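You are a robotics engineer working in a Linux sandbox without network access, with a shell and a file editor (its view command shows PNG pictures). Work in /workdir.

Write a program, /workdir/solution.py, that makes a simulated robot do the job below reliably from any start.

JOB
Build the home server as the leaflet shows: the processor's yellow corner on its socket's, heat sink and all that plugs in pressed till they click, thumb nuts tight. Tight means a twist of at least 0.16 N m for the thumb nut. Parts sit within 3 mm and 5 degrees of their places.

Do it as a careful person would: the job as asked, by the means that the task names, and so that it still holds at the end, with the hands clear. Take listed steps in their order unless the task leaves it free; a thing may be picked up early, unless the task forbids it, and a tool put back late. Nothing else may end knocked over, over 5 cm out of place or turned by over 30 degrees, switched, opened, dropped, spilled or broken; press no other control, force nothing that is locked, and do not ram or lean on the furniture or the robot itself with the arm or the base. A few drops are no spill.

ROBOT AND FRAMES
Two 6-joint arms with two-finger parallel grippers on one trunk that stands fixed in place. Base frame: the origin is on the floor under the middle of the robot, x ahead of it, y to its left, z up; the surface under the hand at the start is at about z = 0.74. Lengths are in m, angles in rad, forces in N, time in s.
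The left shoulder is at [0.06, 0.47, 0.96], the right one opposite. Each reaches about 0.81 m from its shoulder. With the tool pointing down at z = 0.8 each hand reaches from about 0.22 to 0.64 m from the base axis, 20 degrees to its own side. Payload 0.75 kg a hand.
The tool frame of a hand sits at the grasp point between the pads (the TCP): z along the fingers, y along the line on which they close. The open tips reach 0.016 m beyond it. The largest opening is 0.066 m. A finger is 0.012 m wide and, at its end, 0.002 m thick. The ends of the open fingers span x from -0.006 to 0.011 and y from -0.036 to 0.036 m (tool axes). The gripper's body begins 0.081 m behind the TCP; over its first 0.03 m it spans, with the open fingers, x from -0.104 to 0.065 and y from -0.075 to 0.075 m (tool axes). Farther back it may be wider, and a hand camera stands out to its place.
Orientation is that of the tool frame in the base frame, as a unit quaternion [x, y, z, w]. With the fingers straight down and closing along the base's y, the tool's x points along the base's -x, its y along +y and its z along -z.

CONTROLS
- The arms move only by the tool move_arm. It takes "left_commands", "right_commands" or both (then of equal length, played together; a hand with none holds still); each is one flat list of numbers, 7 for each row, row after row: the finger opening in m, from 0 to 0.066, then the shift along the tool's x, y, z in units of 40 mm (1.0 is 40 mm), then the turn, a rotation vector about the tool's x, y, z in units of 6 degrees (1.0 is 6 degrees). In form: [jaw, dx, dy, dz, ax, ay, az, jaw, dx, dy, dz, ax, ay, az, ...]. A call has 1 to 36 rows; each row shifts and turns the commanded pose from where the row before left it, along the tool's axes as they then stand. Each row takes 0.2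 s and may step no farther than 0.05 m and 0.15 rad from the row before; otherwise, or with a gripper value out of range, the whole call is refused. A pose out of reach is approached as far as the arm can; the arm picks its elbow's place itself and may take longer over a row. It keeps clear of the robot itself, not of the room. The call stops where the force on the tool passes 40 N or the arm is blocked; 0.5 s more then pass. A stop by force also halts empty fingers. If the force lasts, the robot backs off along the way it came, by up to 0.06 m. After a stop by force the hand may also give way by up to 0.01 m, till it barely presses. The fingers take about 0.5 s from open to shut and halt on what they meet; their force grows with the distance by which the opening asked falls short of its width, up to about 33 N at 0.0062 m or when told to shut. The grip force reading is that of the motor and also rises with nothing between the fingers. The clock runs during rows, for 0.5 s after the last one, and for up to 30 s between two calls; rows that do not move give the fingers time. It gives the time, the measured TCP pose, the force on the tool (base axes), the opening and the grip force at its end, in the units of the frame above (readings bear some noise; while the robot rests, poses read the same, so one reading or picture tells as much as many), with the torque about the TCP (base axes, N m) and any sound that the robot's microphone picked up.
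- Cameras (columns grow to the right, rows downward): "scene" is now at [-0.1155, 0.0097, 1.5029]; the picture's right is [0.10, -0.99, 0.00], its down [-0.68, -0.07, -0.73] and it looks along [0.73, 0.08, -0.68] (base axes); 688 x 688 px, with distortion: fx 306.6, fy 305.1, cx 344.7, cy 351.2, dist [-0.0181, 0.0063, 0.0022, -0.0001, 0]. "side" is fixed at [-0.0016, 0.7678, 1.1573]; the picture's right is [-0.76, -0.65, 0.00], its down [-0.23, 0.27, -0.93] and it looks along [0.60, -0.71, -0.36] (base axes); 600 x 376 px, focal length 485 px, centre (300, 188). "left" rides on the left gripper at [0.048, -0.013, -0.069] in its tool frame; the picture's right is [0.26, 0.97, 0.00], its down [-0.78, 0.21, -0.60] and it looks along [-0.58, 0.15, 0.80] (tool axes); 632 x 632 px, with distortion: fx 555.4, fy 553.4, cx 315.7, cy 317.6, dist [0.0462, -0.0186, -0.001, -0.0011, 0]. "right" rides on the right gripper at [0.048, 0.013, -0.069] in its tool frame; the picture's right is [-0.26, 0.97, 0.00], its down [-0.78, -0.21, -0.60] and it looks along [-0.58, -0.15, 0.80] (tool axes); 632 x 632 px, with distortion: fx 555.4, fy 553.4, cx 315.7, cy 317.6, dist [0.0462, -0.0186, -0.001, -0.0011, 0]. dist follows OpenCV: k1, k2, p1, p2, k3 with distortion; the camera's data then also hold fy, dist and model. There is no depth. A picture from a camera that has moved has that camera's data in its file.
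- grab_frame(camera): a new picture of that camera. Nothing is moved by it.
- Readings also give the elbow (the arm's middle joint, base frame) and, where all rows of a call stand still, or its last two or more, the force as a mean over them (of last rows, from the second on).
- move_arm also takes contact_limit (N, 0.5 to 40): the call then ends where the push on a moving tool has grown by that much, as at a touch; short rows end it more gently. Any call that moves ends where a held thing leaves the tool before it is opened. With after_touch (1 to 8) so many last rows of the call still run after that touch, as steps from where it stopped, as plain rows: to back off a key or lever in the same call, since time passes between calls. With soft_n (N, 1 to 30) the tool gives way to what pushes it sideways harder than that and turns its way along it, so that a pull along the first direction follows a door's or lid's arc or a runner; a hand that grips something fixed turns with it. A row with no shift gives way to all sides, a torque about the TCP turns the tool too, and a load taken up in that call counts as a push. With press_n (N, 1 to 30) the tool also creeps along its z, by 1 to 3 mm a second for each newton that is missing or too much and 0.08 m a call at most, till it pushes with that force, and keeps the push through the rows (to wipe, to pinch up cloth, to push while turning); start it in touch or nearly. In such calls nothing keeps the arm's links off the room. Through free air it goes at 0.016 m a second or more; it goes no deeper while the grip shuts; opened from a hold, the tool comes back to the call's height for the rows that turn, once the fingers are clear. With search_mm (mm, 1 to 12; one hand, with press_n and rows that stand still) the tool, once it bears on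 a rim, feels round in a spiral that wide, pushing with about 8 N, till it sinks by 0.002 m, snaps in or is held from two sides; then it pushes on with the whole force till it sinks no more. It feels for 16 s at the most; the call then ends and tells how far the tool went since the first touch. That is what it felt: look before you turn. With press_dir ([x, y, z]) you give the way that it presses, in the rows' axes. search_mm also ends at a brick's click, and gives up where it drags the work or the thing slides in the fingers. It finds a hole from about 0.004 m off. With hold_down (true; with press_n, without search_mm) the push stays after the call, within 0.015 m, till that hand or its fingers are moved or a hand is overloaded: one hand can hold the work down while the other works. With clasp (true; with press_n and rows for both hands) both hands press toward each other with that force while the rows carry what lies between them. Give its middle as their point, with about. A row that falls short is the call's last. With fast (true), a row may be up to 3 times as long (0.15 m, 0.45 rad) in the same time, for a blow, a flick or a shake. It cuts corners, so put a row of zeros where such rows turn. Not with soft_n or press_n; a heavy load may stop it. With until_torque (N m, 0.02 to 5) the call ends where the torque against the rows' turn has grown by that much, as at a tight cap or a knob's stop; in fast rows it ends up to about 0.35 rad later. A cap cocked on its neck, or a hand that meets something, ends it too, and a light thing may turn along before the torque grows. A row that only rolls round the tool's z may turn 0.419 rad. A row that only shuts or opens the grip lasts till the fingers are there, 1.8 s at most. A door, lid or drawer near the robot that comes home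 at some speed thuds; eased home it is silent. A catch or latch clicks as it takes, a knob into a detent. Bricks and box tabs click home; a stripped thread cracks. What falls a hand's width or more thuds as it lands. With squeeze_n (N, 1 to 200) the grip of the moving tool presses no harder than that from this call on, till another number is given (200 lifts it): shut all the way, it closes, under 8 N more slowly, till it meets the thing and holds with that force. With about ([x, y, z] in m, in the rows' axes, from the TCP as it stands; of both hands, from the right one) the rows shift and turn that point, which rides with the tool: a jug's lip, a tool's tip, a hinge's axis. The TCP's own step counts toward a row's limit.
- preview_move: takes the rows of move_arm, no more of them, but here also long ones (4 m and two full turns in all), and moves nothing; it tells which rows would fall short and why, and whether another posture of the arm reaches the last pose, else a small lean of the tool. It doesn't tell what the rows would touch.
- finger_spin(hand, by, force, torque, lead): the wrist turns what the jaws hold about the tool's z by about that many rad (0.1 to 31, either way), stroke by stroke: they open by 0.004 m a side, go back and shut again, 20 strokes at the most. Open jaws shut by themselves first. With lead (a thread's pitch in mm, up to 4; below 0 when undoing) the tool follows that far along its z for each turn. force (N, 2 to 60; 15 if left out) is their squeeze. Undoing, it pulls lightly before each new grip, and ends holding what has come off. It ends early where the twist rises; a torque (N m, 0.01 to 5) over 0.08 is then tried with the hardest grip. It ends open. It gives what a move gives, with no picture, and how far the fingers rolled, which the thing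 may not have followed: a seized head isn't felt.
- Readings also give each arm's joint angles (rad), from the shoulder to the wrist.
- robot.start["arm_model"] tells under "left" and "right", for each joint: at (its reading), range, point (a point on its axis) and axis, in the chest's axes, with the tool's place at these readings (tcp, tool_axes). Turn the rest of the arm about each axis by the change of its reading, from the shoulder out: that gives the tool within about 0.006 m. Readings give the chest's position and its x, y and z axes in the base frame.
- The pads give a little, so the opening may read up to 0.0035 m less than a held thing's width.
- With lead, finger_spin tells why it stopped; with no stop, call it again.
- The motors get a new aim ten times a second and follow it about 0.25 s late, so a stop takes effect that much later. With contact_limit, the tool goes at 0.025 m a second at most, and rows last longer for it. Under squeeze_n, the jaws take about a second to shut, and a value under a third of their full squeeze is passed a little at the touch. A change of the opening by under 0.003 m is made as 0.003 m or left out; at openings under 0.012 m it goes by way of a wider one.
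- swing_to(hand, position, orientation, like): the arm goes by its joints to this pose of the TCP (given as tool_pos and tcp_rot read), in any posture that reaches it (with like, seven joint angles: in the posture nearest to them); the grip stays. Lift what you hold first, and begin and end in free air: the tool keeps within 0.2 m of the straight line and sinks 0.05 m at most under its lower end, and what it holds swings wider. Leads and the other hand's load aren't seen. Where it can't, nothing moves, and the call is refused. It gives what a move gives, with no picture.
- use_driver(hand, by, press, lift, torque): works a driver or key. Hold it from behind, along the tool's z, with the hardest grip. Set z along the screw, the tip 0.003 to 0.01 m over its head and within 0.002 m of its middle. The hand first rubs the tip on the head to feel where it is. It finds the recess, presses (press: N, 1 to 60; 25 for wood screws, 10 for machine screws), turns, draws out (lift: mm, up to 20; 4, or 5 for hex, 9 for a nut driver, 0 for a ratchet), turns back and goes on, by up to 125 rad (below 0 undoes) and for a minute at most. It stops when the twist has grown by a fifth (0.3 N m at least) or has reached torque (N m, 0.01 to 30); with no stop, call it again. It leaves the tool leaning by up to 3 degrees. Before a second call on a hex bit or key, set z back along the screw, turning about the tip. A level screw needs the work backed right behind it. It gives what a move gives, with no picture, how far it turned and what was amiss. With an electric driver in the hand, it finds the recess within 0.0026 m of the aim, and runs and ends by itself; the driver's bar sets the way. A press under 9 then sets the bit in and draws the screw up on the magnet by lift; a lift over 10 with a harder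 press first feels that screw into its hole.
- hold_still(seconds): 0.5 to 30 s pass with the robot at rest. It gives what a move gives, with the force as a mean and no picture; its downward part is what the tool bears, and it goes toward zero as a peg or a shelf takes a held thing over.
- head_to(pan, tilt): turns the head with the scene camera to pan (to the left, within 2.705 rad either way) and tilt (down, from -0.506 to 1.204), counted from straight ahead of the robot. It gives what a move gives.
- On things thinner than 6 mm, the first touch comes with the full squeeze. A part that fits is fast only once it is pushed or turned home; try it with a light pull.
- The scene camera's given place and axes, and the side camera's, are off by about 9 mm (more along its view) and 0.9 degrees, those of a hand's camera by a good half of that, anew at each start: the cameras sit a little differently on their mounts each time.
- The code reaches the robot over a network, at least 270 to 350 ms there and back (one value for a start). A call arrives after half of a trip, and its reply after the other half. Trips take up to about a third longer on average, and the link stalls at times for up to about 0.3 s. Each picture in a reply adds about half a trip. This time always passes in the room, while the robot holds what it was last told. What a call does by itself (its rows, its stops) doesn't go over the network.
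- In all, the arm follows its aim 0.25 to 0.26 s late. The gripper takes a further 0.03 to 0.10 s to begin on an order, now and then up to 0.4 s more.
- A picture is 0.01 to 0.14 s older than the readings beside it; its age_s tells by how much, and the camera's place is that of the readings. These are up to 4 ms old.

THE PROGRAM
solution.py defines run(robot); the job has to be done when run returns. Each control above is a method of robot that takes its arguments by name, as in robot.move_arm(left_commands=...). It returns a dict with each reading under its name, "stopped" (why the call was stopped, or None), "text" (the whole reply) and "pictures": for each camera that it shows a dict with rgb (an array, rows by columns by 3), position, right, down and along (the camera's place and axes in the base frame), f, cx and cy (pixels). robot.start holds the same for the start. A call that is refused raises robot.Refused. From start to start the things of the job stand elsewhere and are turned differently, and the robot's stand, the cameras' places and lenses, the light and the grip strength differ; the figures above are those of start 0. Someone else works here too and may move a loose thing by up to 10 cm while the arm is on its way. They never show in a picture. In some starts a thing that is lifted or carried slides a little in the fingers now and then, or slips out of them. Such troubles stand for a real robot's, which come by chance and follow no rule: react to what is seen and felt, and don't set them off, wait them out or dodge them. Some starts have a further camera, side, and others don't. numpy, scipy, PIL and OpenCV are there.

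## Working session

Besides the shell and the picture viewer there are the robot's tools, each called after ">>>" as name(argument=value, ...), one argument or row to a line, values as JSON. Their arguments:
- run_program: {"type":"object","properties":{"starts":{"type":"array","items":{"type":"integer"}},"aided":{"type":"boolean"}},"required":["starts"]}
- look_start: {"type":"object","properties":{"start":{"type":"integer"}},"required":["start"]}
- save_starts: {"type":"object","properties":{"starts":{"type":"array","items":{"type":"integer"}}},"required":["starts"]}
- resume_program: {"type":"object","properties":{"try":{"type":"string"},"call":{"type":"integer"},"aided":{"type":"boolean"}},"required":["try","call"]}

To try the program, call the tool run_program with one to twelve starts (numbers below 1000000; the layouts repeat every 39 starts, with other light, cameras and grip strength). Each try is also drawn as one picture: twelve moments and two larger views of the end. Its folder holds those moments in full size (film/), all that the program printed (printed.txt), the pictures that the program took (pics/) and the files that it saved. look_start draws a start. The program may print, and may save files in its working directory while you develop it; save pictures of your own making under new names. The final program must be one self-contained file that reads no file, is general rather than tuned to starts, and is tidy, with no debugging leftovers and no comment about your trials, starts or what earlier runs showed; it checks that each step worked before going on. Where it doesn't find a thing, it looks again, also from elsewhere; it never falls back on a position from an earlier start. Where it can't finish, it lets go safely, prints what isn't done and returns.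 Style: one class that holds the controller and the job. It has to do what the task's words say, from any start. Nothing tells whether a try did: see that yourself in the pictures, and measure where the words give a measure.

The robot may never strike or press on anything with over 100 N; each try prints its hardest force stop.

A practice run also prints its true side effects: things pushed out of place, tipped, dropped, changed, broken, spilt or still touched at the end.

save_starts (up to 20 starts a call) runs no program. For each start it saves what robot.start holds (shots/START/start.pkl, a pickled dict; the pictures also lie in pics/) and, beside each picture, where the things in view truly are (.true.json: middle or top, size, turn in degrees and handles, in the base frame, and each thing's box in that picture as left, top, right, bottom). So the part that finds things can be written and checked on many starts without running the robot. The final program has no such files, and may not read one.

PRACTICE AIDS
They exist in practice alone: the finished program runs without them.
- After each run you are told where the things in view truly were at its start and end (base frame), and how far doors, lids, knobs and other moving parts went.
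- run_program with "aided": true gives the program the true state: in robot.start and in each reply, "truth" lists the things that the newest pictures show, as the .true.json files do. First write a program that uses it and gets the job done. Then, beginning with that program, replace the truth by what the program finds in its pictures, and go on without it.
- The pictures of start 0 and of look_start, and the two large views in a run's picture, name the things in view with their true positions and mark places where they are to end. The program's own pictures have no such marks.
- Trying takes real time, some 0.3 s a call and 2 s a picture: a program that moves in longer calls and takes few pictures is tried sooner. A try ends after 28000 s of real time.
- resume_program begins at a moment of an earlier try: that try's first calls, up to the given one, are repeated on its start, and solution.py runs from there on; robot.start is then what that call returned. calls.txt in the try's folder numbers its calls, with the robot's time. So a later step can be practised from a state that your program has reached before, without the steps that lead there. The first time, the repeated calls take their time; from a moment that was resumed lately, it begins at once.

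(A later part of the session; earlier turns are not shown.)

```bash
cd /workdir && cat src/60_parts.py
```

```text
    # ------------------------------------------------------------ taking a part

    def merit(self, side, poses, room):
        """How well the tool can pass through these poses; below 0 if it cannot."""
        postures = [self.solve(side, pose) for pose in poses]
        if any(angles is None for angles in postures):
            return -9.0
        ease = min(ease_of(self.chain[side], angles) for angles in postures)
        twisted = max(0.1 * abs(angles[3]) + 0.02 * abs(angles[5]) for angles in postures)
        space = min(room(pose) for pose in poses)
        return min(ease, 0.7) - twisted + min(space, 0.012) / 0.012 if space > 0.002 else space / 0.004 - 1.5

    def choose_grip(self, side, name, place):
        """The best grip for taking a part to place: its merit, the grip, its width, and the place, turned to suit."""
        kind, entry = kind_of(name), PARTS[name]["entry"] * MM
        points = self.obstacles(ignore=(name,))
        if kind == "processor":
            points = points[points[:, 2] > TABLE_Z + 0.027]
        rises = (0.04, entry / 2, entry + 0.024) if kind == "tube" else (0, entry / 2, entry + 0.012)
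        start, options = self.where(name), []
        for grip, width, cost in grips_of(name, name in self.nested):
            room = self.clearance(side, points, width + 0.009)
            taking = [(self.merit(side, (pose, raised(pose, 0.03), pose @ frame((0, 0, -0.04))), room), turn)
                      for turn in turns_of(name) for pose in [start @ turn @ grip]]
            putting = [(self.merit(side, [raised(place @ turn @ grip, rise) for rise in rises], room), turn)
                       for turn in turns_of(name)]
            (take, first), (put, second) = (max(ways, key=lambda way: way[0]) for ways in (taking, putting))
            options.append((min(take, put) + 0.2 * max(take, put) - cost, min(take, put),
                            first @ grip, width, place @ second @ inv(first)))
        return max(options, key=lambda option: option[0])[1:]

    def reach_for(self, side, name, grip, opening):
        """Takes the open fingers round a thing, after a last look at it from just short of there."""
        kind = kind_of(name)
        standoffs = [self.where(name) @ grip @ frame((0, 0, -back)) for back in (0.06, 0.05, 0.04)]
        self.jaw[side] = opening
        self.travel(side, next((pose for pose in standoffs if self.solve(side, pose) is not None), standoffs[-1]))
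        pic = self.look(side)
        shares = [self.see(pic, self.parent[name] or name, [spread_of((1.5, 1.5, 0, 0, 0, 0.4))], 0.35)]
        if name in PARTS:
            shares.append(self.see(pic, name, [spread_of((s, s, 0, 0, 0, s)) for s in (0.3, 3)]))
        if shares[-1] < PLAINLY.get(kind, 0) and name not in self.sought:
            raise Trouble(f"the {name} is not where it was")
        if name == "processor" and not self.mark_agrees(pic):
            raise Trouble("the processor's yellow corner is not where it was")
        goal = self.where(name) @ grip
        self.settle(side, goal @ frame((0, 0, -0.032)), within=2 * MM, height=4 * MM)
        fine = kind in (*TRAYS, "processor", "nut")
        self.glide(side, raised(goal, fine * 0.003))
        if not self.settle(side, goal, within=1.5 * MM, height=0.7 * MM if fine else 2 * MM):
            raise Trouble(f"the fingers do not get round the {name}")

    def back_off(self, side, by=0.05):
        """Draws the open fingers straight back."""
        tool = self.where(side)
        path = self.straight(side, tool @ frame((0, 0, -by))) or self.lifted(side, tool, tool[2, 3] + by)
        self.drive(side, path, step=0.015)

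    def play_in_hand(self, name, sigmas):
        to_part = adjoint(inv(self.value[name]))
        return to_part @ spread_of(sigmas) @ to_part.T

    def fetch(self, side, name, support, place):
        """Takes hold of a part with a grip that also suits the place on a support that it is bound for."""
        merit, grip, width, goal = self.choose_grip(side, name, self.where(support) @ place)
        if merit < -2:
            raise Trouble(f"the {side} hand has no good grip on the {name}")
        self.bound[name] = support, inv(self.where(support)) @ goal
        self.reach_for(side, name, grip, width + 0.012)
        self.set_jaw(side, 0)
        if not abs(self.gap[side] - width) < 0.0024:
            self.set_jaw(side, width + 0.012)
            raise Trouble(f"the fingers missed the {name}")
        # The pads centre and square the part, but leave it free to slide between them.
        error = untwist(inv(self.where(side)) @ self.where(name) @ grip) * [1, 0, 1, 0, 1, 0]
        self.believe(name, twist(error) @ inv(grip), 0, side)
        self.loosen(name, self.play_in_hand(name, (0.7, 0.3, 0.7, 0.4, 0.6, 0.6)))
        self.nested.discard(name)
        self.held[side] = name
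        if not self.entered(name):
            self.lift(side, 0.028, step=0.008)
            self.check_hold(side)

    def still_holds(self, side):
        name = self.held[side]
        return self.gap[side] > max(min(PARTS[name]["size"][:2]) * MM * (name != "clear cover") - 0.005, 0.0015)

    def check_hold(self, side):
        if not self.still_holds(side):
            raise Trouble(f"the {self.held[side]} has slipped out of the fingers")

    # ------------------------------------------------------------ putting it in its place

    def goal_of(self, name):
        support, place = self.bound[name]
        return self.where(support) @ place

    def tool_for(self, name, rise):
        """The tool's pose that has the held part this high over its goal."""
        return raised(self.goal_of(name), rise) @ inv(self.value[name])

    def rise_of(self, name):
        return self.where(name)[2, 3] - self.goal_of(name)[2, 3]

    def overhang(self, name):
        """How far the fingertips reach below a held part."""
        return 0.017 - self.value[name][2, 3]

    def entered(self, name):
        """Whether a part has got into its guides or onto its post."""
        off = carry(inv(self.where("chassis") @ spot(PARTS[name]["seat"])), self.where(name)[:3, 3])
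        return norm(off[:2]) < (7 if kind_of(name) == "tube" else 4) * MM and off[2] < (PARTS[name]["entry"] - 2) * MM

    def watch(self, side, name, turn=0):
        """Takes the idle hand to where its camera sees, from the side, how a part goes in."""
        kind, inward = kind_of(name), -1 if side == "left" else 1
        if kind in REACH:
            distance, heading, tilt = {"tube": (0.3, 50, 25), "cover": (0.36, 60, 20), "nut": (0.32, 90, 40)}[kind]
            target = carry(self.where("chassis"), np.array([*PARTS[name]["seat"][:2], 125]) * MM)
        else:
            distance, heading, tilt = 0.42, 90, 30
            target = self.where("chassis")[:3, 3] + 0.06 * UP
        if not self.vantage(side, target, distance, inward * (heading + turn) * DEG, tilt * DEG):
            raise Trouble(f"the {side} hand finds no place to watch from")

    def hover(self, name):
        """The tool's pose from which a held part is lined up; a nut must not hide its post, and a tube may slide."""
        return self.tool_for(name, (PARTS[name]["entry"] + {"nut": 30, "tube": 26}.get(kind_of(name), 14)) * MM)

    def suit_goal(self, side, name):
        """Turns a held part's goal to suit the way it lies in the fingers; tells whether the hand gets there."""
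        support, place = self.bound[name]
        options = []
        for turn in turns_of(name):
            self.bound[name] = support, place @ turn
            poses = [between(self.tool_for(name, 0), self.hover(name), share) for share in
                     ((0.3, 1) if support == "chassis" else (0, 0.3))]
            options.append((self.merit(side, poses, lambda pose: 1), place @ turn))
        merit, place = max(options, key=lambda option: option[0])
        self.bound[name] = support, place
        return merit > 0

    def carry_over(self, side, name):
        """Brings a held part to just over its seat, with the other hand watching."""
        if kind_of(name) in REACH:
            self.travel(side, self.hover(name))
            self.watch(other(side), name, 75 * (kind_of(name) == "tube"))
        elif norm(apart(self.hover(name), self.where(side))[:2]) > 0.02:
            over = self.lifted(side, self.hover(name), self.tool_for(name, 0.145)[2, 3])[-1]
            self.travel(side, forward(self.chain[side], over + self.value[f"{side} joints"]), over)
        self.check_hold(side)
        if not self.locate(self.look(other(side)), "chassis", 0.3):
            raise Trouble("the chassis is not where it was")
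        if norm(apart(self.hover(name), self.where(side))[:3]) > 0.02:
            self.travel(side, self.hover(name))

    def sight(self, side, name):
        """Finds out by eye how a held part lies in the fingers, and where its seat is; gives the share of it seen."""
        kind = kind_of(name)
        eye = side if kind in ("processor", "heat sink", "nut") else other(side)
        self.check_hold(side)
        for camera in (eye,) if kind == "tube" else dict.fromkeys((side, eye)):
            pic = self.look(camera)
            self.see(pic, "chassis", least=0.33)
        return self.see_in_hand(pic, name)

    def see_in_hand(self, pic, name):
        slides = [self.play_in_hand(name, (s, 0.05, s, 0.05, t, 0.05)) for s, t in ((0.2, 0.2), (3, 3), (8, 5))]
        return self.see(pic, name, slides, enough=0.92)

    def line_up(self, side, name, turns):
        """Puts a held part just over its seat; a tube's end is looked at from two sides."""
        for turn, rise, within in zip(turns, (0.006, 0.003), (1.5 * MM, 0.7 * MM)):
            if kind_of(name) == "tube":
                self.watch(other(side), name, turn)
            if self.sight(side, name) > 0.6 or turn == turns[-1]:
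                rise += max(PARTS[name]["entry"] * MM, self.overhang(name))
                near = self.settle(side, self.tool_for(name, rise), self.value[name][:3, 3], within, 2 * MM)
        if not near:
            raise Trouble(f"the {name} cannot be lined up")

    def push(self, side, name, force, wiggle=0.0, by=0.002):
        """Pushes a held part down its way, with a circling side force of wiggle (N) to free it."""
        forces = [np.array([wiggle * np.cos(a), wiggle * np.sin(a), -force]) for a in np.arange(9) * np.pi / 2]
        self.bear(side, self.tool_for(name, self.rise_of(name) - by), self.value[name][:3, 3],
                  (forces if wiggle else []) + [-force * UP], guided=kind_of(name) not in ("tube", "nut"))

    def enter(self, side, name):
        """Lines a held part up and feels it into its guides or onto its post."""
        kind, entry = kind_of(name), PARTS[name]["entry"] * MM
        for turns in ((75, 0), (0, 75), (75, 20), (20, 95)):
            self.line_up(side, name, turns)
            inside = max(entry - 0.003, 0.002, self.overhang(name) + 0.002) + 0.0015 * (kind == "nut")
            self.bear(side, self.tool_for(name, max(entry - 0.004, self.overhang(name))), self.value[name][:3, 3],
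                      [0 * UP], step=0.004)
            # A tube would swivel in the fingers if it were rubbed about on its post.
            for wiggle in (0,) if kind == "tube" else (0, 2):
                if self.rise_of(name) > inside:
                    self.push(side, name, 4, wiggle)
            if kind in PLUGS and inside < self.rise_of(name) < entry - 0.0013:
                self.push(side, name, 9, 2)
            if kind == "tube" and self.rise_of(name) <= inside:
                self.glide(side, self.tool_for(name, entry - 0.015), step=0.008, free=False)
                self.sight(side, name)
            if kind == "nut" and self.rise_of(name) <= inside + 0.0005:
                self.push(side, name, 3, 1.5)
                inside -= 0.001
            within = 0.0012 if self.overhang(name) > 0.002 else 0.0025 if kind == "nut" else 0.004
            if self.rise_of(name) <= inside and norm(apart(self.goal_of(name), self.where(name))[:2]) < within:
                return
            self.draw_out(side, name)
        raise Trouble(f"the {name} does not go in")

    def draw_out(self, side, name):
        """Lifts a held part that has missed its seat, and may have shifted in the fingers, clear of it."""
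        self.relax(side)
        self.lift(side, apart(self.hover(name), self.where(side))[2], step=0.008)
        self.loosen(name, self.play_in_hand(name, (1, 0.3, 1, 0.5, 1.5, 0.5)))

    def press_home(self, side, name):
        """Pushes a held part straight down, ever harder till it clicks, and then once more."""
        for _ in range(4):
            if self.rise_of(name) > 0.009:
                self.push(side, name, 3, by=min(self.rise_of(name) - 0.004, 0.015))
        for force, wiggle in ((10, 0), (18, 0), (25, 0), (25, 3), (31, 0), (31, 0)):
            self.push(side, name, force, wiggle)
            if wiggle and "snap" in self.heard:
                # A part that was jogged out of its catch may have dropped back in unheard.
                self.heard += "snap"
            if self.has_clicked():
                self.push(side, name, min(force + 5, 28))
                return
        if name == "boot stick":
            self.draw_out(side, name)
            raise Trouble(f"the {name} has missed its port")

    def has_clicked(self):
        """Whether a click has been heard, and no pop of a catch letting go since."""
        return self.heard.rfind("snap") > self.heard.rfind("pop")

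    def run_down(self, side, name):
        """Leads a held tube down its post as far as there is room for the hand."""
        hand, points = bounds(hand_blocks(side, self.gap[side] + 0.009)), self.in_way_of(side)
        rise = 0.05
        while rise > 0.006 and self.solve(side, self.tool_for(name, rise - 0.005)) is not None and room_around(
                hand, self.tool_for(name, rise - 0.005), points) > 0.005:
            rise -= 0.005
        self.glide(side, self.tool_for(name, rise), step=0.01, free=False)

    def let_go(self, side, name):
        """Opens the fingers round a part that has got to its goal."""
        support, place = self.bound[name]
        kind = kind_of(name)
        rise = 0 if kind in ("tube", "processor") else max(0.0, self.rise_of(name))
        if kind != "processor":
            self.relax(side, 4 * self.has_clicked())
        self.set_jaw(side, self.gap[side] + {"card": 11, "tube": 11 if support == "chassis" else 24}.get(kind, 9) * MM)
        self.held[side] = None
        self.believe(name, raised(place, rise), spread_of((1, 1, 2, 1, 1, 1)), support)

    def set_down(self, side, name):
        """Stands a held part on the flat place that it is bound for."""
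        self.travel(side, self.tool_for(name, 0.018))
        self.check_hold(side)
        pic = self.look(side)
        self.see(pic, self.bound[name][0], least=0.33)
        if kind_of(name) != "tube":
            self.see_in_hand(pic, name)
        self.settle(side, self.tool_for(name, 0.006), self.value[name][:3, 3], 2 * MM, 2.5 * MM)
        self.push(side, name, 2, by=self.rise_of(name))
        self.let_go(side, name)
        self.believe(name, self.bound[name][1], spread_of((2, 2, 0.5, 0.3, 0.3, 2)), self.bound[name][0])
        self.lift(side, 0.035)

    def sits(self, camera, name):
        """Looks whether a part is in its seat; a tube that is on its post drops all the way."""
        pic = self.look(camera)
        self.see(pic, "chassis", least=0.33)
        seen = self.see(pic, name, (0.0, spread_of((2, 2, 3, 3, 3, 3))), 0.33)
        off = untwist(inv(self.goal_of(name)) @ self.where(name)) / UNITS
        if name == "processor":
            return seen > 0 and np.abs(off[:3]).max() < 1.7 and norm(off[3:5]) < 1.5 and self.mark_agrees(pic)
        within, height = {"cover": (4.5, 4.5), "tube": (3, 7)}.get(kind_of(name), (2.7, 2.7))
        return seen > 0 and norm(off[:2]) < within and abs(off[2]) < height and norm(off[3:5]) < 4.5

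    def put_back(self, side, name):
        """Stands a held part on its tray again."""
        self.bound[name] = PARTS[name]["on"], spot(PARTS[name]["home"])
        self.suit_goal(side, name)
        self.set_down(side, name)
```

```bash
cd /workdir && cat src/70_job.py
```

```text
    # ------------------------------------------------------------ the thumb nuts

    def roll(self, side, opening, angle, step=0.41, **options):
        """Sets the fingers, then rolls the tool about its own axis to an angle, counted clockwise from mid-range."""
        way = np.sign(self.chain[side]["axis"][5] @ self.chain[side]["tool"][:3, 2])
        self.jaw[side] = opening
        by = angle - way * self.aim[side][5]
        count = int(abs(by) / step) + 1
        rows = [opening, 0, 0, 0, 0, 0, 0] + [opening, 0, 0, 0, 0, 0, by / count / (6 * DEG)] * count
        reply = self.call("move_arm", **{f"{side}_commands": rows}, **options)
        self.aim[side] = self.angles[side] if reply["stopped"] else np.r_[self.aim[side][:5], way * angle]
        self.asked[side] = np.r_[self.asked[side][:5], self.angles[side][5]]
        return reply

    def centre_on(self, side, name, aside=0.0012):
        """Puts the open fingers evenly round a nut on its post, which then lies aside of the tool's axis."""
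        axes = rot("z", yaw_of(self.where(side) @ frame(axes=DOWN))) @ DOWN
        goal = frame(self.goal_of(name)[:3, 3] + 0.0215 * UP, axes) @ frame((-aside, 0, 0))
        self.settle(side, goal, within=1.3 * MM, lean=3 * DEG)
        if self.trend[side][LIFTING].any():
            # With their commands still leading, shoulder and elbow would creep on while the wrist rolls.
            self.trend[side] = np.where(LIFTING, 0, self.trend[side])
            at_rest = self.angles[side] + self.sag[side] + self.strain(side, PINCH, -UP)
            self.play({side: [np.where(LIFTING, at_rest, self.aim[side])]}, step=0.02, still=0)

    def twist_of(self, side, name, angle):
        """The torque that a nut bears: what a short turn takes with it in the fingers, less what it takes without."""
        self.set_jaw(side, NUT_OPENING)
        self.see(self.look(other(side)), "chassis", [spread_of((1.5, 1.5, 0, 0, 0, 0.5))], 0.33)
        self.centre_on(side, name)
        self.roll(side, NUT_OPENING, angle - 0.2)
        self.centre_on(side, name, PINCH[0])
        idle = self.roll(side, NUT_OPENING, angle, 0.08)[f"{side}_moment"][2]
        torque = self.roll(side, 0, angle + 0.34, 0.08)[f"{side}_moment"][2] - idle
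        if self.gap[side] < 0.018:
            raise Trouble(f"the {name} is not on its post")
        return torque

    def tighten(self, side, name, twists):
        """Gives a nut that has stopped a few short, hard turns; tells by the twists so far whether it is tight."""
        for angle in (-0.34, -0.17, 0.0):
            twists.append(self.twist_of(side, name, angle))
            if twists[-1] > 1.35 * TIGHT or sum(torque > TIGHT for torque in twists) > 1:
                return True
            if max(twists) < TIGHT / 2:
                break
        return False

    def screw_down(self, side, name):
        """Turns a nut down its post, stroke by stroke, till it is tight; as it seats, the fingers may roll off it."""
        brisk, twists = min(4, self.rise_of(name) / MM - 1.5), []
        if self.where(side)[2, 2] > -np.cos(5 * DEG):
            self.set_jaw(side, NUT_OPENING)
            self.centre_on(side, name)
        for stroke in range(13):
            self.roll(side, NUT_OPENING, -2.8)
            self.centre_on(side, name)
            stopped = self.roll(side, 0, 2.8, 0.41 if stroke < brisk else 0.17, until_torque=0.15)["stopped"]
            if (stopped or self.gap[side] < 0.0215) and self.tighten(side, name, twists):
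                self.set_jaw(side, NUT_OPENING)
                self.believe(name, self.bound[name][1], spread_of((0.4, 0.4, 2, 0.5, 0.5, 1)), "chassis")
                return
        raise Trouble(f"the {name} does not get tight")

    def pass_over(self, name):
        """Lays a nut on the front of the cover, where the right hand can take it."""
        if not self.held["left"]:
            self.park("right")
            across = np.clip(self.where("chassis")[1, 3] / MM, -60, 60)
            self.fetch("left", name, "chassis", spot((across, -70, 130)))
        self.set_down("left", name)

    # ------------------------------------------------------------ the job

    def fit(self, name):
        """Takes a part from wherever it is to its seat and makes it fast."""
        side, kind = hand_for(name), kind_of(name)
        if kind == "nut" and side == "right" and self.parent[name] not in ("chassis", side):
            self.pass_over(name)
        if kind in REACH:
            self.park(other(side))
        else:
            self.watch(other(side), name)
        if self.held[side] and not self.entered(name) and not self.suit_goal(side, name) and kind == "tube":
            self.put_back(side, name)
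        if not self.held[side]:
            self.fetch(side, name, "chassis", spot(PARTS[name]["seat"]))
        if not self.entered(name):
            self.heard = ""
            self.carry_over(side, name)
            self.enter(side, name)
        elif kind in REACH:
            self.watch(other(side), name)
        if kind == "tube":
            self.run_down(side, name)
        elif kind == "cover":
            self.push(side, name, 3, by=self.rise_of(name))
            self.push(side, name, 6)
        elif kind in PLUGS:
            self.press_home(side, name)
        tool = self.where(side)
        self.let_go(side, name)
        if kind == "nut":
            self.screw_down(side, name)
        self.lift(side, 0.042, start=None if kind == "nut" else tool)
        seated = self.sits(side if kind == "processor" else other(side), name)
        if kind in PLUGS and not self.has_clicked():
            raise Trouble(f"the {name} has not clicked")
        if not (seated or self.has_clicked() or self.sits(side, name)):
            raise Trouble(f"the {name} does not sit in its place")
        self.believe(name, spot(PARTS[name]["seat"]), spread_of((0.4, 0.4, 0.2, 0.2, 0.2, 0.4)), "chassis")
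        self.fitted.add(name)
        self.nested.update({name} - {"clear cover"})

    def lose(self, side):
        """Notes that a part has left the fingers; it is expected on whatever was under it."""
        name, self.held[side] = self.held[side], None
        part = PARTS[name]
        on_chassis, on_tray = (inv(self.where(support)) @ self.where(name) for support in ("chassis", part["on"]))
        if norm(on_chassis[:2, 3] - spot(part["seat"])[:2, 3]) < 0.005:
            support, place = "chassis", spot(part["seat"])
        elif "clear cover" in self.fitted and (np.abs(on_chassis[:2, 3]) < (0.115, 0.095)).all():
            support, place = "chassis", lying(*on_chassis[:2, 3], 0, part["seat"][2] * MM)
        elif norm(on_tray[:2, 3] - spot(part["home"])[:2, 3]) < 0.01:
            support, place = part["on"], lying(*on_tray[:2, 3], yaw_of(on_tray), part["home"][2] * MM)
        else:
            support, place = part["on"], lying(*on_tray[:2, 3], yaw_of(on_tray), 0.003)
        self.believe(name, place, spread_of((2, 2, 2.5, 1, 1, 2)), support)

    def withdraw(self, side):
        """Takes a hand up and away from whatever it touches."""
        self.relax(side)
        name = self.held[side]
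        if name and not self.still_holds(side):
            self.lose(side)
        elif name and self.entered(name):
            self.let_go(side, name)
        if not self.held[side] and self.jaw[side] == 0:
            self.set_jaw(side, self.gap[side] + 0.012)
        if self.where(side)[2, 3] < TABLE_Z + 0.22:
            if self.held[side]:
                self.lift(side, 0.05)
            else:
                self.back_off(side)

    def regroup(self, name):
        """Gets the hands free after a mishap and finds the chassis and a part anew."""
        for side in SIDES:
            self.withdraw(side)
        for side in SIDES:
            self.park(side)
        self.locate(self.look("scene"), "chassis", 0.3)
        self.find("right" if self.held["left"] else "left", "chassis")
        self.sought = {"chassis"}
        if name and name not in self.held.values():
            side = hand_for(name) if self.parent[name] == "chassis" else SIDES[TRAYS.index(self.parent[name])]
            self.park(other(side))
            self.find(side, name)
            self.sought.add(name)

    def persist(self, step, name=None):
        """Does a step of the job; after a mishap it looks again and takes the step up from there."""
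        self.sought = set()
        for attempt in range(7):
            try:
                if attempt:
                    self.regroup(name)
                return step()
            except Trouble as trouble:
                print(f"Trouble: {trouble}")
        raise Trouble(f"the {name} could not be fitted" if name else "the trays could not be put back")

    def install(self, names):
        if not any(self.held.values()):
            self.stage(names)
        self.fit(names[0])

    def give_up(self):
        """Lays down whatever the hands hold and takes them clear."""
        busy = list(SIDES)
        for side in SIDES * 3:
            try:
                if side in busy:
                    self.withdraw(side)
                    if self.held[side]:
                        self.put_back(side, self.held[side])
                    self.park(side)
                    busy.remove(side)
            except (Trouble, self.robot.Refused) as trouble:
                print(f"The {side} hand is not yet clear: {trouble}")

    def build(self):
        names = [name for name in PARTS if name not in self.fitted]
        try:
            self.survey()
            while names:
                self.persist(lambda: self.install(names), names[0])
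                names.pop(0)
            self.persist(self.tidy_up)
            for side in SIDES:
                self.park(side)
            print("The server is built.")
        except (Trouble, self.robot.Refused) as trouble:
            self.give_up()
            print(f"Stopped: {trouble}. Not done: {', '.join(names) or 'tidying up'}.")


def run(robot):
    ServerBuilder(robot).build()
```

```bash
cd /workdir && cat src/50_class.py
```

```text
# ---------------------------------------------------------------- the controller and the job

STIFFNESS = np.array([43.0, 265.0, 227.0, 78.0, 37.0, 10.4])
SAG = np.array([0.0, -0.012, -0.006, 0.0, -0.008, 0.0])
SLACK = np.array([0.008, 0.022, 0.016, 0.004, 0.0, 0.008])
STICKY = np.array([True] * 3 + [False] * 3)
LIFTING = np.array([False, True, True, False, False, False])
FICKLE = np.array([0.002, 0.004, 0.004])
STEADY = np.array([0.0006, 0.0008, 0.001, 0.002, 0.002, 0.002])
OPEN, NUT_OPENING = 0.066, 0.037
PINCH = np.array([0.003, 0, 0.008])
TIGHT = 0.21
PLUGS = ("heat sink", "card", "stick")
REACH = {"tube": 0.738, "cover": 0.66, "nut": 0.572}
PLAINLY = {"cover": 0.55, "tube": 0.4, "nut": 0.4, "heat sink": 0.4, "processor": 0.4}


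class Trouble(Exception):
    """A step did not work out."""


class ServerBuilder:
    """Keeps a joint estimate of the arms' errors and of all the things' poses, and does the job by it."""

    def __init__(self, robot):
        self.robot = robot
        start = robot.start
        self.chain = {side: chain_of(start["arm_model"][side], np.array(start["chest position"])) for side in SIDES}
        self.angles, self.gap, self.force = {}, {}, {}
        self.note(start)
        self.trend = {side: np.zeros(6) for side in SIDES}
        self.slack = {side: SLACK.copy() for side in SIDES}
        self.sag = {side: SAG.copy() for side in SIDES}
        self.asked = dict(self.angles)
        self.aim = {side: self.angles[side] + SAG for side in SIDES}
        self.jaw = {side: OPEN for side in SIDES}
        self.held = {side: None for side in SIDES}
        self.mounts = {side: [inv(self.tool_read(side)) @ camera_pose(start["pictures"][side])] for side in SIDES}
        names = [f"{side} {what}" for side in SIDES for what in ("joints", "play", "camera")]
        names += ["scene camera", *SHAPES]
        self.index = {name: slice(6 * k, 6 * k + 6) for k, name in enumerate(names)}
        self.cov = np.zeros((6 * len(names), 6 * len(names)))
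        self.value, self.parent = {}, {}
        for side in SIDES:
            self.believe(f"{side} joints", np.zeros(6), np.eye(6) * (1.8 * DEG) ** 2)
            self.believe(f"{side} play", np.zeros(6), np.eye(6) * 0.0006 ** 2)
            self.believe(f"{side} camera", self.mounts[side][0], spread_of((5, 5, 5, 0.6, 0.6, 0.6)), side)
        self.nested, self.fitted, self.sought = set(), set(), set()
        self.cache, self.bound, self.home = {}, {}, {}
        self.stand = skin(STAND, 15)
        self.table_edge = None
        self.heard = ""

    # ------------------------------------------------------------ what is known

    def believe(self, name, value, doubt, parent=None):
        """Starts anew on one entry of the estimate."""
        at = self.index[name]
        self.value[name], self.parent[name] = value, parent
        self.cov[at, :] = self.cov[:, at] = 0
        self.cov[at, at] = doubt

    def loosen(self, name, doubt):
        self.cov[self.index[name], self.index[name]] += doubt

    def true_angles(self, side):
        return self.angles[side] + self.value[f"{side} joints"] + self.value[f"{side} play"]

    def tool_read(self, side):
        return forward(self.chain[side], self.angles[side])

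    def where(self, name):
        """The pose of a hand, a camera or a thing in the base frame."""
        if name is None:
            return np.eye(4)
        if name in SIDES:
            return forward(self.chain[name], self.true_angles(name))
        return self.where(self.parent[name]) @ self.value[name]

    def rates(self, name):
        """How that pose twists, in its own frame, with the estimate's errors."""
        rates = np.zeros((6, len(self.cov)))
        if name in SIDES:
            own = np.kron(np.eye(2), self.where(name)[:3, :3].T) @ jacobian(self.chain[name], self.true_angles(name))
            rates[:, self.index[f"{name} joints"]] = rates[:, self.index[f"{name} play"]] = own
        elif name is not None:
            rates = adjoint(inv(self.value[name])) @ self.rates(self.parent[name])
            rates[:, self.index[name]] += np.eye(6)
        return rates

    def relative(self, name, base):
        pose = inv(self.where(base)) @ self.where(name)
        return pose, self.rates(name) - adjoint(inv(pose)) @ self.rates(base)

    def rests_on(self, name, parent, doubt):
        """Notes that a thing, where it now is, has passed to another support."""
        pose, rates = self.relative(name, parent)
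        at, shared = self.index[name], rates @ self.cov
        self.cov[at, :], self.cov[:, at] = shared, shared.T
        self.cov[at, at] = shared @ rates.T + doubt
        self.value[name], self.parent[name] = pose, parent
        self.nested.discard(name)

    def things(self):
        return [name for name in SHAPES if name in self.value]

    def model(self, name):
        """A thing's edge model, with the parts that sit in their places on it."""
        riders = tuple((part, part in self.fitted) for part in PARTS
                       if part in self.nested and self.parent[part] == name)
        if (name, riders) not in self.cache:
            blocks = list(SHAPES[name])
            for part, fitted in riders:
                blocks += moved(SHAPES[part], PARTS[part]["seat" if fitted else "home"])
            self.cache[name, riders] = solid(blocks, 1.2 if name in PARTS else 2.5)
        return self.cache[name, riders]

    def obstacles(self, ignore=()):
        """Points on all the things that stand about."""
        clouds = [self.stand]
        for name in self.things():
            if name not in ignore and self.parent[name] not in SIDES:
                if name not in self.cache:
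                    self.cache[name] = skin(SHAPES[name])
                clouds.append(carry(self.where(name), self.cache[name]))
        return np.concatenate(clouds)

    # ------------------------------------------------------------ looking

    def look(self, camera):
        pic = dict(self.robot.grab_frame(camera=camera)["pictures"][camera])
        pic["camera"] = f"{camera} camera"
        if camera == "scene":
            if pic["camera"] in self.value:
                self.believe(pic["camera"], self.value[pic["camera"]], spread_of((2, 2, 3, 0.15, 0.15, 0.15)))
            else:
                self.believe(pic["camera"], camera_pose(pic), spread_of((7, 7, 12, 0.8, 0.8, 0.8)))
            return pic
        self.mounts[camera].append(inv(self.tool_read(camera)) @ camera_pose(pic))
        first = self.mounts[camera][0]
        mount = first @ twist(np.median([untwist(inv(first) @ later) for later in self.mounts[camera]], 0))
        self.angles[camera] = self.refined(camera, (camera_pose(pic) @ inv(mount))[:3, 3])
        blur = self.cov[self.index[pic["camera"]], self.index[pic["camera"]]][:3, :3].trace() ** 0.5
        size = 2 * int(7 + 3 * blur / MM) + 1
        pic["hidden"] = cv2.dilate(finger_mask(pic, self.value[pic["camera"]], self.gap[camera]),
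                                   cv2.getStructuringElement(cv2.MORPH_ELLIPSE, (size, size)))
        return pic

    def surroundings(self, pic, name):
        """The models of all else that may hide a thing or stand behind it, with their poses in the camera."""
        camera = inv(self.where(pic["camera"]))
        others = [(self.model(thing), camera @ self.where(thing)) for thing in self.things()
                  if thing not in (name, "clear cover") and thing not in self.nested]
        if name in self.nested:
            self.nested.remove(name)
            others = self.surroundings(pic, name)
            self.nested.add(name)
            return others
        return others + [(solid(hand_blocks(side, self.gap[side])), camera @ self.where(side))
                         for side in SIDES if pic["camera"] != f"{side} camera"]

    def match(self, pic, name, extra=0.0):
        """Fits a thing's model to a picture, starting from the estimate; extra widens the search."""
        pose, rates = self.relative(name, pic["camera"])
        doubt = rates @ self.cov @ rates.T + spread_of((0.12, 0.12, 0.12, 0.04, 0.04, 0.04)) + extra
        found = seek(pic, self.model(name), pose, doubt, self.surroundings(pic, name))
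        return {**found, "name": name, "extra": extra, "doubt": doubt, "rates": rates,
                "move": untwist(inv(pose) @ found["pose"])}

    def accept(self, found):
        """Takes a fit into the estimate."""
        self.loosen(found["name"], found["extra"])
        belief = np.linalg.inv(found["doubt"])
        gain = self.cov @ found["rates"].T @ belief
        left = np.linalg.inv(belief + found["info"])
        self.cov -= gain @ (found["doubt"] - left) @ gain.T
        self.cov = (self.cov + self.cov.T) / 2
        step = gain @ found["move"]
        for name, value in self.value.items():
            part = step[self.index[name]]
            self.value[name] = value @ twist(part) if value.ndim == 2 else value + part

    def see(self, pic, name, widths=(0.0,), least=0.4, enough=0.6):
        """Looks for a thing near where it is thought to be, ever more widely; gives the share of it found, or 0."""
        best = None
        for extra in widths:
            found = self.match(pic, name, extra)
            needed = least if best is None else best["share"] + 0.06 + 4 * norm((found["move"] - best["move"])[:3])
            if found["count"] >= 9 and found["share"] >= needed:
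                best = found
                if found["share"] >= enough:
                    break
        if best is None:
            return 0.0
        self.accept(best)
        return best["share"]

    def hunt(self, pic, name, around, radius, least=0.4, swing=np.pi):
        """Searches a picture for a thing that stands within radius of a pose, turned by up to swing either way."""
        parent, before = self.parent[name], (self.value.get(name), self.cov.copy())
        guesses, step = scan(pic, self.model(name), inv(self.where(pic["camera"])), around, radius,
                             min(swing, np.pi / len(turns_of(name))))
        taken = [self.where(twin)[:2, 3] for twin in self.things() if twin != name and kind_of(twin) == kind_of(name)]
        if name in PARTS:
            points, boxes = self.obstacles(ignore=(name,)), bounds(SHAPES[name])
            guesses = [guess for guess in guesses if room_around(boxes, raised(guess, 0.003), points) > -0.003]
        # The cover lies flat on its rails or, less likely, aslant on the tray's rim.
        stances = [(3, 1, 0) if name in PARTS else (1, 0.05, 0)]
        stances = [(1, 0.3, 0), (5, 4, 0.08)] if name == "clear cover" else stances
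        best = {"worth": least}
        for guess, (height, lean, handicap) in itertools.product(guesses, stances):
            if all(norm(guess[:2, 3] - place) > 0.012 for place in taken):
                close = spread_of((step / MM / 2, step / MM / 2, height, lean, lean, 2))
                self.believe(name, inv(self.where(parent)) @ guess, close, parent)
                found = self.match(pic, name)
                if found["count"] >= 12 and found["share"] - handicap >= best["worth"]:
                    best = {**found, "worth": found["share"] - handicap, "guess": self.value[name], "close": close}
        if "guess" not in best:
            self.value[name], self.cov = before
            if before[0] is None:
                del self.value[name]
            return False
        wide = spread_of((40, 40, 0, 0, 0, 15))
        self.believe(name, best["guess"], best["close"], parent)
        self.accept({**best, "extra": wide, "doubt": best["doubt"] + wide})
        self.nested.discard(name)
        return True

    def mark_agrees(self, pic):
        """Whether the processor's yellow corner shows where the estimate has it; if not, the estimate is turned."""
        name, turns = "processor", [frame(axes=rot("z", k * np.pi / 2)) for k in range(4)]
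        pose = self.relative(name, pic["camera"])[0]
        uv = pixels(pic, np.array([[carry(pose @ turn, YELLOW_CORNER) for turn in turns]])).astype(np.float32)
        yellow = cv2.remap(smooth(pic, 1.5), uv, None, cv2.INTER_LINEAR)[0] @ (0.5, 0.5, -1)
        if yellow.argmax():
            self.believe(name, self.value[name] @ turns[yellow.argmax()], spread_of([1] * 6), self.parent[name])
            self.nested.discard(name)
        return yellow[0] - yellow[1:].max() > 20

    def locate(self, pic, name, least=0.4):
        """Looks for a thing where it was and, if it is not plainly there, wherever it may have been pushed to."""
        plain = 0.38 if name == "chassis" and "clear cover" in self.fitted else 0.5
        share = self.see(pic, name, [spread_of((s, s, 0, 0, 0, s / 3)) for s in (0.5, 4)], least, plain)
        if share > plain:
            return True
        return self.hunt(pic, name, self.where(name), 0.11, max(share + 0.12, plain - 0.05), 30 * DEG) or share > 0

    # ------------------------------------------------------------ moving

    def refined(self, side, place):
        """The joint readings, which are coarse, mended to agree with the tool's place as read."""
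        rates = jacobian(self.chain[side], self.angles[side])[:3]
        miss = place - self.tool_read(side)[:3, 3]
        return self.angles[side] + rates.T @ np.linalg.solve(rates @ rates.T + 0.04 ** 2 * np.eye(3), miss)

    def note(self, reply):
        for side in SIDES:
            self.angles[side] = np.array(reply[f"{side}_joint angles"])[JOINTS]
            self.angles[side] = self.refined(side, np.array(reply[f"{side}_tool_pos"]))
            self.gap[side] = reply[f"{side}_finger_gap"]
            self.force[side] = np.array(reply[f"{side}_force"])

    def call(self, control, **arguments):
        before = dict(self.angles)
        reply = getattr(self.robot, control)(**arguments)
        self.note(reply)
        self.heard += str(reply.get("heard") or "")
        for side in SIDES:
            travel = norm(self.angles[side] - before[side])
            self.believe(f"{side} play", np.zeros(6), np.eye(6) * 0.0006 ** 2)
            self.loosen(f"{side} joints", np.eye(6) * min(travel, 1.0) * 0.0003 ** 2)
        return reply

    def solve(self, side, pose):
        """The readings at which the tool truly is at pose, or None."""
        angles = inverse(self.chain[side], pose)
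        return None if angles is None else angles - self.value[f"{side} joints"]

    def play(self, aims, step=0.035, still=1, **options):
        """Leads the arms' commands through lists of joint angles, in rows of at most step (m)."""
        tracks = {side: [self.aim[side]] for side in aims}
        for stage in zip(*aims.values()):
            count = 1
            for side, aim in zip(aims, stage):
                span = tracks[side][-1] + np.linspace(0, 1, 4)[:, None] * (aim - tracks[side][-1])
                moves = [apart(b, a) for a, b in itertools.pairwise(forward(self.chain[side], q) for q in span)]
                longest = max(max(norm(move[:3]) / step, norm(move[3:]) / min(0.125, 6 * step)) for move in moves)
                count = max(count, int(3 * longest) + 1)
            for side, aim in zip(aims, stage):
                tracks[side] += list(np.linspace(tracks[side][-1], aim, count + 1)[1:])
        rows = {}
        for side, track in tracks.items():
            track += track[-1:] * still
            poses = [forward(self.chain[side], angles) for angles in track]
            rows[side] = [np.r_[self.jaw[side], untwist(inv(a) @ b) / ([0.04] * 3 + [6 * DEG] * 3)]
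                          for a, b in itertools.pairwise(poses)]
        total = len(rows[side])
        for first in range(0, total, 36):
            reply = self.call("move_arm", **options, **{f"{side}_commands": np.ravel(part[first:first + 36]).tolist()
                                                        for side, part in rows.items()})
            for side, track in tracks.items():
                self.aim[side] = track[min(first + 36, total)]
                if reply["stopped"]:
                    self.aim[side] = self.angles[side]
            if reply["stopped"]:
                break
        return reply

    def lead(self, side, angles):
        """By how much the commands must run ahead of the joints; the shoulder rubs more as the arm reaches out."""
        reach = norm((forward(self.chain[side], angles)[:3, 3] - self.chain[side]["point"][1])[:2])
        return self.trend[side] * self.slack[side] / 2 * [1, 0.25 + reach / 0.6, 1, 1, 1, 1]

    def aims_for(self, side, postures):
        """Commands that bring the joints to these readings in turn, in spite of their friction."""
        aims, last = [], np.where(STICKY, self.angles[side], self.asked[side])
        for posture in postures:
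            moving = np.abs(posture - last) > STEADY
            self.trend[side] = np.where(moving, np.sign(posture - last), self.trend[side])
            last = np.where(moving | ~STICKY, posture, last)
            aims.append(last + self.sag[side] + self.lead(side, last))
        self.asked[side] = last
        return aims

    def drive(self, side, path, free=True, **options):
        """Moves an arm through a list of readings; a move that is to be free of any touch teaches sag and friction."""
        before, trend = self.angles[side], self.trend[side]
        stopped = self.play({side: self.aims_for(side, path)}, **options)["stopped"]
        if free and stopped:
            raise Trouble(f"the {side} hand was stopped on its way")
        if free:
            near = norm(self.asked[side] - before) < 0.15
            beyond = (self.angles[side] - self.asked[side]) * self.trend[side]
            turned = near & STICKY & (trend * self.trend[side] < 0)
            self.slack[side] = np.clip(self.slack[side] - 0.6 * turned * beyond, 0, 2.2 * SLACK)
            sag = self.aim[side] - self.angles[side] - self.lead(side, self.angles[side])
            sag = self.sag[side] + np.where(STICKY, 1, 0.4 if near else 0.8) * (sag - self.sag[side])
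            self.sag[side] = np.clip(sag, -0.1, 0.1)

    def learn_friction(self, side):
        """Rocks the big joints to and fro in free air."""
        posture = self.angles[side]
        for way in (1, -1, 1, -1):
            self.drive(side, [posture - way * 0.012 * STICKY], still=2)

    def straight(self, side, goal, start=None):
        """The readings along a straight line to goal, or None."""
        start = self.where(side) if start is None else start
        count = int(max(norm(apart(goal, start)[:3]) / 0.012, norm(apart(goal, start)[3:]) / 0.1)) + 1
        path = [self.solve(side, between(start, goal, k / count)) for k in range(1, count + 1)]
        return None if any(angles is None for angles in path) else path

    def glide(self, side, goal, step=0.015, **options):
        path = self.straight(side, goal)
        if path is None:
            raise Trouble(f"the {side} hand cannot reach that far")
        self.drive(side, path, step=step, **options)

    def posture_for(self, side, goal, point, height=1.0 * MM, lean=0.9 * DEG, caution=1.0):
        """Readings that put a point of the tool at its place in the pose goal, sparing the joints that stick."""
        scale = np.array([0.5 * MM, 0.5 * MM, height, lean, lean, 0.5 * DEG])
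        tool = self.where(side)
        miss = apart(goal @ frame(point), tool @ frame(point)) / scale
        rates = adjoint(frame(-tool[:3, :3] @ point)) @ jacobian(self.chain[side], self.true_angles(side))
        rates /= scale[:, None]
        options = []
        for big in itertools.product((0, 1), repeat=3):
            used = rates * np.r_[big, 1, 1, 1]
            step = np.linalg.solve(used.T @ used + 30 * np.eye(6), used.T @ miss)
            risk = caution * FICKLE * big * np.where(step[:3] * self.trend[side][:3] > 0, 0.35, 1)
            options.append((norm(miss - rates @ step) ** 2 + ((rates[:, :3] * risk) ** 2).sum(), step))
        step = min(options, key=lambda option: option[0])[1]
        room = self.angles[side][2] - STRAIGHTEST_ELBOW + 0.06
        return self.angles[side] + step * min(1, 0.3 / max(norm(step), 1e-6), max(room, 0) / -min(step[2], -1e-6))

    def settle(self, side, goal, point=(0, 0, 0), within=1.0 * MM, height=1.5 * MM, lean=1.3 * DEG):
        """Brings a point of the tool to its place in the pose goal, in free air; tells whether it got near."""
        for caution in (1, 1, 0.4, 0.4, 0.4, None):
            miss = apart(goal @ frame(point), self.where(side) @ frame(point))
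            if caution is None or (norm(miss[:2]) < within and abs(miss[2]) < height and norm(miss[3:]) < lean):
                return norm(miss[:2]) < 0.004 and abs(miss[2]) < 0.006
            self.drive(side, [self.posture_for(side, goal, point, height, caution=caution)], step=0.012, still=2)

    def strain(self, side, point, force):
        """By how much the commands must lead the joints for a point of the tool to push with this force."""
        rates = jacobian(self.chain[side], self.true_angles(side))
        return rates.T @ np.r_[force, np.cross(self.where(side)[:3, :3] @ point, force)] / STIFFNESS

    def bear(self, side, goal, point, forces, guided=False, **options):
        """Leads the tool to goal and has its point push with each force in turn, by winding up the joints."""
        aim = self.aims_for(side, [self.posture_for(side, goal, point, *(2 * MM, 0.2 * DEG)[:2 * guided])])[0]
        aims = [aim + self.strain(side, point, force) for force in forces]
        return self.play({side: aims}, **{"step": 0.012, "still": 2, **options})

    def relax(self, side, lean=0.0):
        """Takes the load off a hand where it is, but for a lean (N) downward."""
        self.trend[side], self.asked[side] = np.zeros(6), self.angles[side]
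        self.play({side: [self.angles[side] + self.sag[side] + self.strain(side, np.zeros(3), -lean * UP)]}, step=0.02)

    def set_jaw(self, side, opening, **options):
        self.jaw[side] = float(np.clip(opening, 0, OPEN))
        return self.call("move_arm", **{f"{side}_commands": [self.jaw[side], 0, 0, 0, 0, 0, 0]}, **options)

    def clearance(self, side, points, gap=None):
        """A function that gives the room round the hand and what it holds, at a pose of the tool."""
        hand = bounds(hand_blocks(side, max(self.gap[side], self.jaw[side]) if gap is None else gap))
        load = self.held[side]
        if load is None:
            return lambda pose: room_around(hand, pose, points)
        boxes, grasp = bounds(SHAPES[load]), self.value[load]
        return lambda pose: min(room_around(hand, pose, points), room_around(boxes, pose @ grasp, points))

    def in_way_of(self, side):
        """Points on all that a hand must keep clear of: the things, the other hand and its load."""
        blocks, load = hand_blocks(other(side), max(self.gap[other(side)], 0.02)), self.held[other(side)]
        clouds = [self.obstacles(), carry(self.where(other(side)), skin(blocks, 15))]
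        return np.concatenate(clouds + ([carry(self.where(load), skin(SHAPES[load]))] if load else []))

    def lifted(self, side, pose, height):
        """Readings that raise the tool from pose to height, drawing it towards its shoulder where they must."""
        inward = self.chain[side]["point"][1] - pose[:3, 3]
        inward *= [1, 1, 0] / np.hypot(*inward[:2])
        path, drawn = [], 0.0
        for rise in np.arange(height - pose[2, 3], 0, -0.015)[::-1]:
            while drawn < 0.2:
                angles = self.solve(side, shifted(pose, UP * rise + inward * drawn))
                if angles is not None:
                    path.append(angles)
                    break
                drawn += 0.002
        return path

    def lift(self, side, by, step=0.015, start=None):
        start = self.where(side) if start is None else start
        self.drive(side, self.lifted(side, start, start[2, 3] + by), step=step)

    def route(self, side, goal, end):
        """The lowest clear way to a pose and its readings, end: how much it cuts into the margins, and its readings."""
        room, start = self.clearance(side, self.in_way_of(side)), self.where(side)
        ends = [(room(pose) - 0.003, pose) for pose in (start, goal)]
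        routes = []
        for height in (0, *np.arange(min(start[2, 3], goal[2, 3]) + 0.03, TABLE_Z + 0.4, 0.03)):
            up, down = self.lifted(side, start, height), self.lifted(side, goal, height)[::-1]
            route = up + up[-1:] + down[:1] + down + [end]
            worst = 0.0
            for a, b in itertools.pairwise([self.angles[side], *route]):
                count = int(np.abs((b - a) * [1, 1, 1, 0.5, 0.5, 0.25]).max() / 0.025) + 2
                for angles in np.linspace(a, b, count)[1:]:
                    pose = forward(self.chain[side], angles + self.value[f"{side} joints"])
                    wanted = min(0.028, *(least + 0.4 * norm(apart(pose, near) * [1, 1, 0, 0.1, 0.1, 0.1])
                                          for least, near in ends))
                    worst = max(worst, (wanted - room(pose)) / max(wanted, 0.01))
            routes.append((worst + 0.002 * len(routes), route))
            if worst < 0.1:
                break
        return min(routes, key=lambda option: option[0])

    def travel(self, side, goal, end=None, detour=True):
        """Takes the tool to a pose (or its readings, end) in free air, over or round whatever stands in between."""
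        end = self.solve(side, goal) if end is None else end
        if end is None:
            raise Trouble(f"the {side} hand cannot reach that far")
        if np.abs(end - self.angles[side]).max() < 0.02 and abs(self.gap[side] - self.jaw[side]) < 0.003:
            return
        risk, route = self.route(side, goal, end)
        if risk > 0.5 and detour:
            self.park(side)
            risk, route = self.route(side, goal, end)
        if risk > 0.85:
            raise Trouble(f"the {side} hand has no clear way")
        last = route[-2] if len(route) > 1 else self.angles[side]
        route.insert(-1, end + (last - end) * min(1, 0.03 / max(norm(last - end), 1e-6)))
        self.drive(side, route, step=0.025 if self.held[side] else 0.04, still=2)

    def park(self, side, aside=0.36):
        self.travel(side, frame((0.36, aside if side == "left" else -aside, TABLE_Z + 0.31), DOWN), detour=False)

    def view_of(self, side, target, distance, heading, tilt):
        """The tool's pose at which its camera has target in the clear upper part of its picture."""
        axes = rot("z", heading) @ rot("y", -tilt) @ DOWN
        eye = self.value[f"{side} camera"]
        return frame(target - axes @ carry(eye, np.array([0, -0.28, 0.96]) * distance), axes)

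    def vantage(self, side, target, distance, heading=None, tilt=0.0):
        """Takes a hand to where its camera sees target, as nearly from the asked direction as it can."""
        away = target - self.chain[side]["point"][1]
        heading = np.arctan2(away[1], away[0]) if heading is None else heading
        room = self.clearance(side, self.in_way_of(side), None if self.held[side] else OPEN)
        ways = itertools.product(np.arange(-180, 180, 15) * DEG, np.arange(-10, 51, 10) * DEG, (1, 1.2, 1.45))
        for turn, lean, farther in sorted(ways, key=lambda w: abs(w[0]) + 2 * abs(w[1] - tilt) + 2 * w[2]):
            pose = self.view_of(side, target, distance * farther, heading + turn, lean)
            angles = self.solve(side, pose)
            if angles is not None and ease_of(self.chain[side], angles) > 0.15 and room(pose) >= 0.03:
                if not self.held[side] and room(self.where(side)) > 0.01:
                    self.jaw[side] = OPEN
                self.travel(side, pose)
                return True
        return False
```

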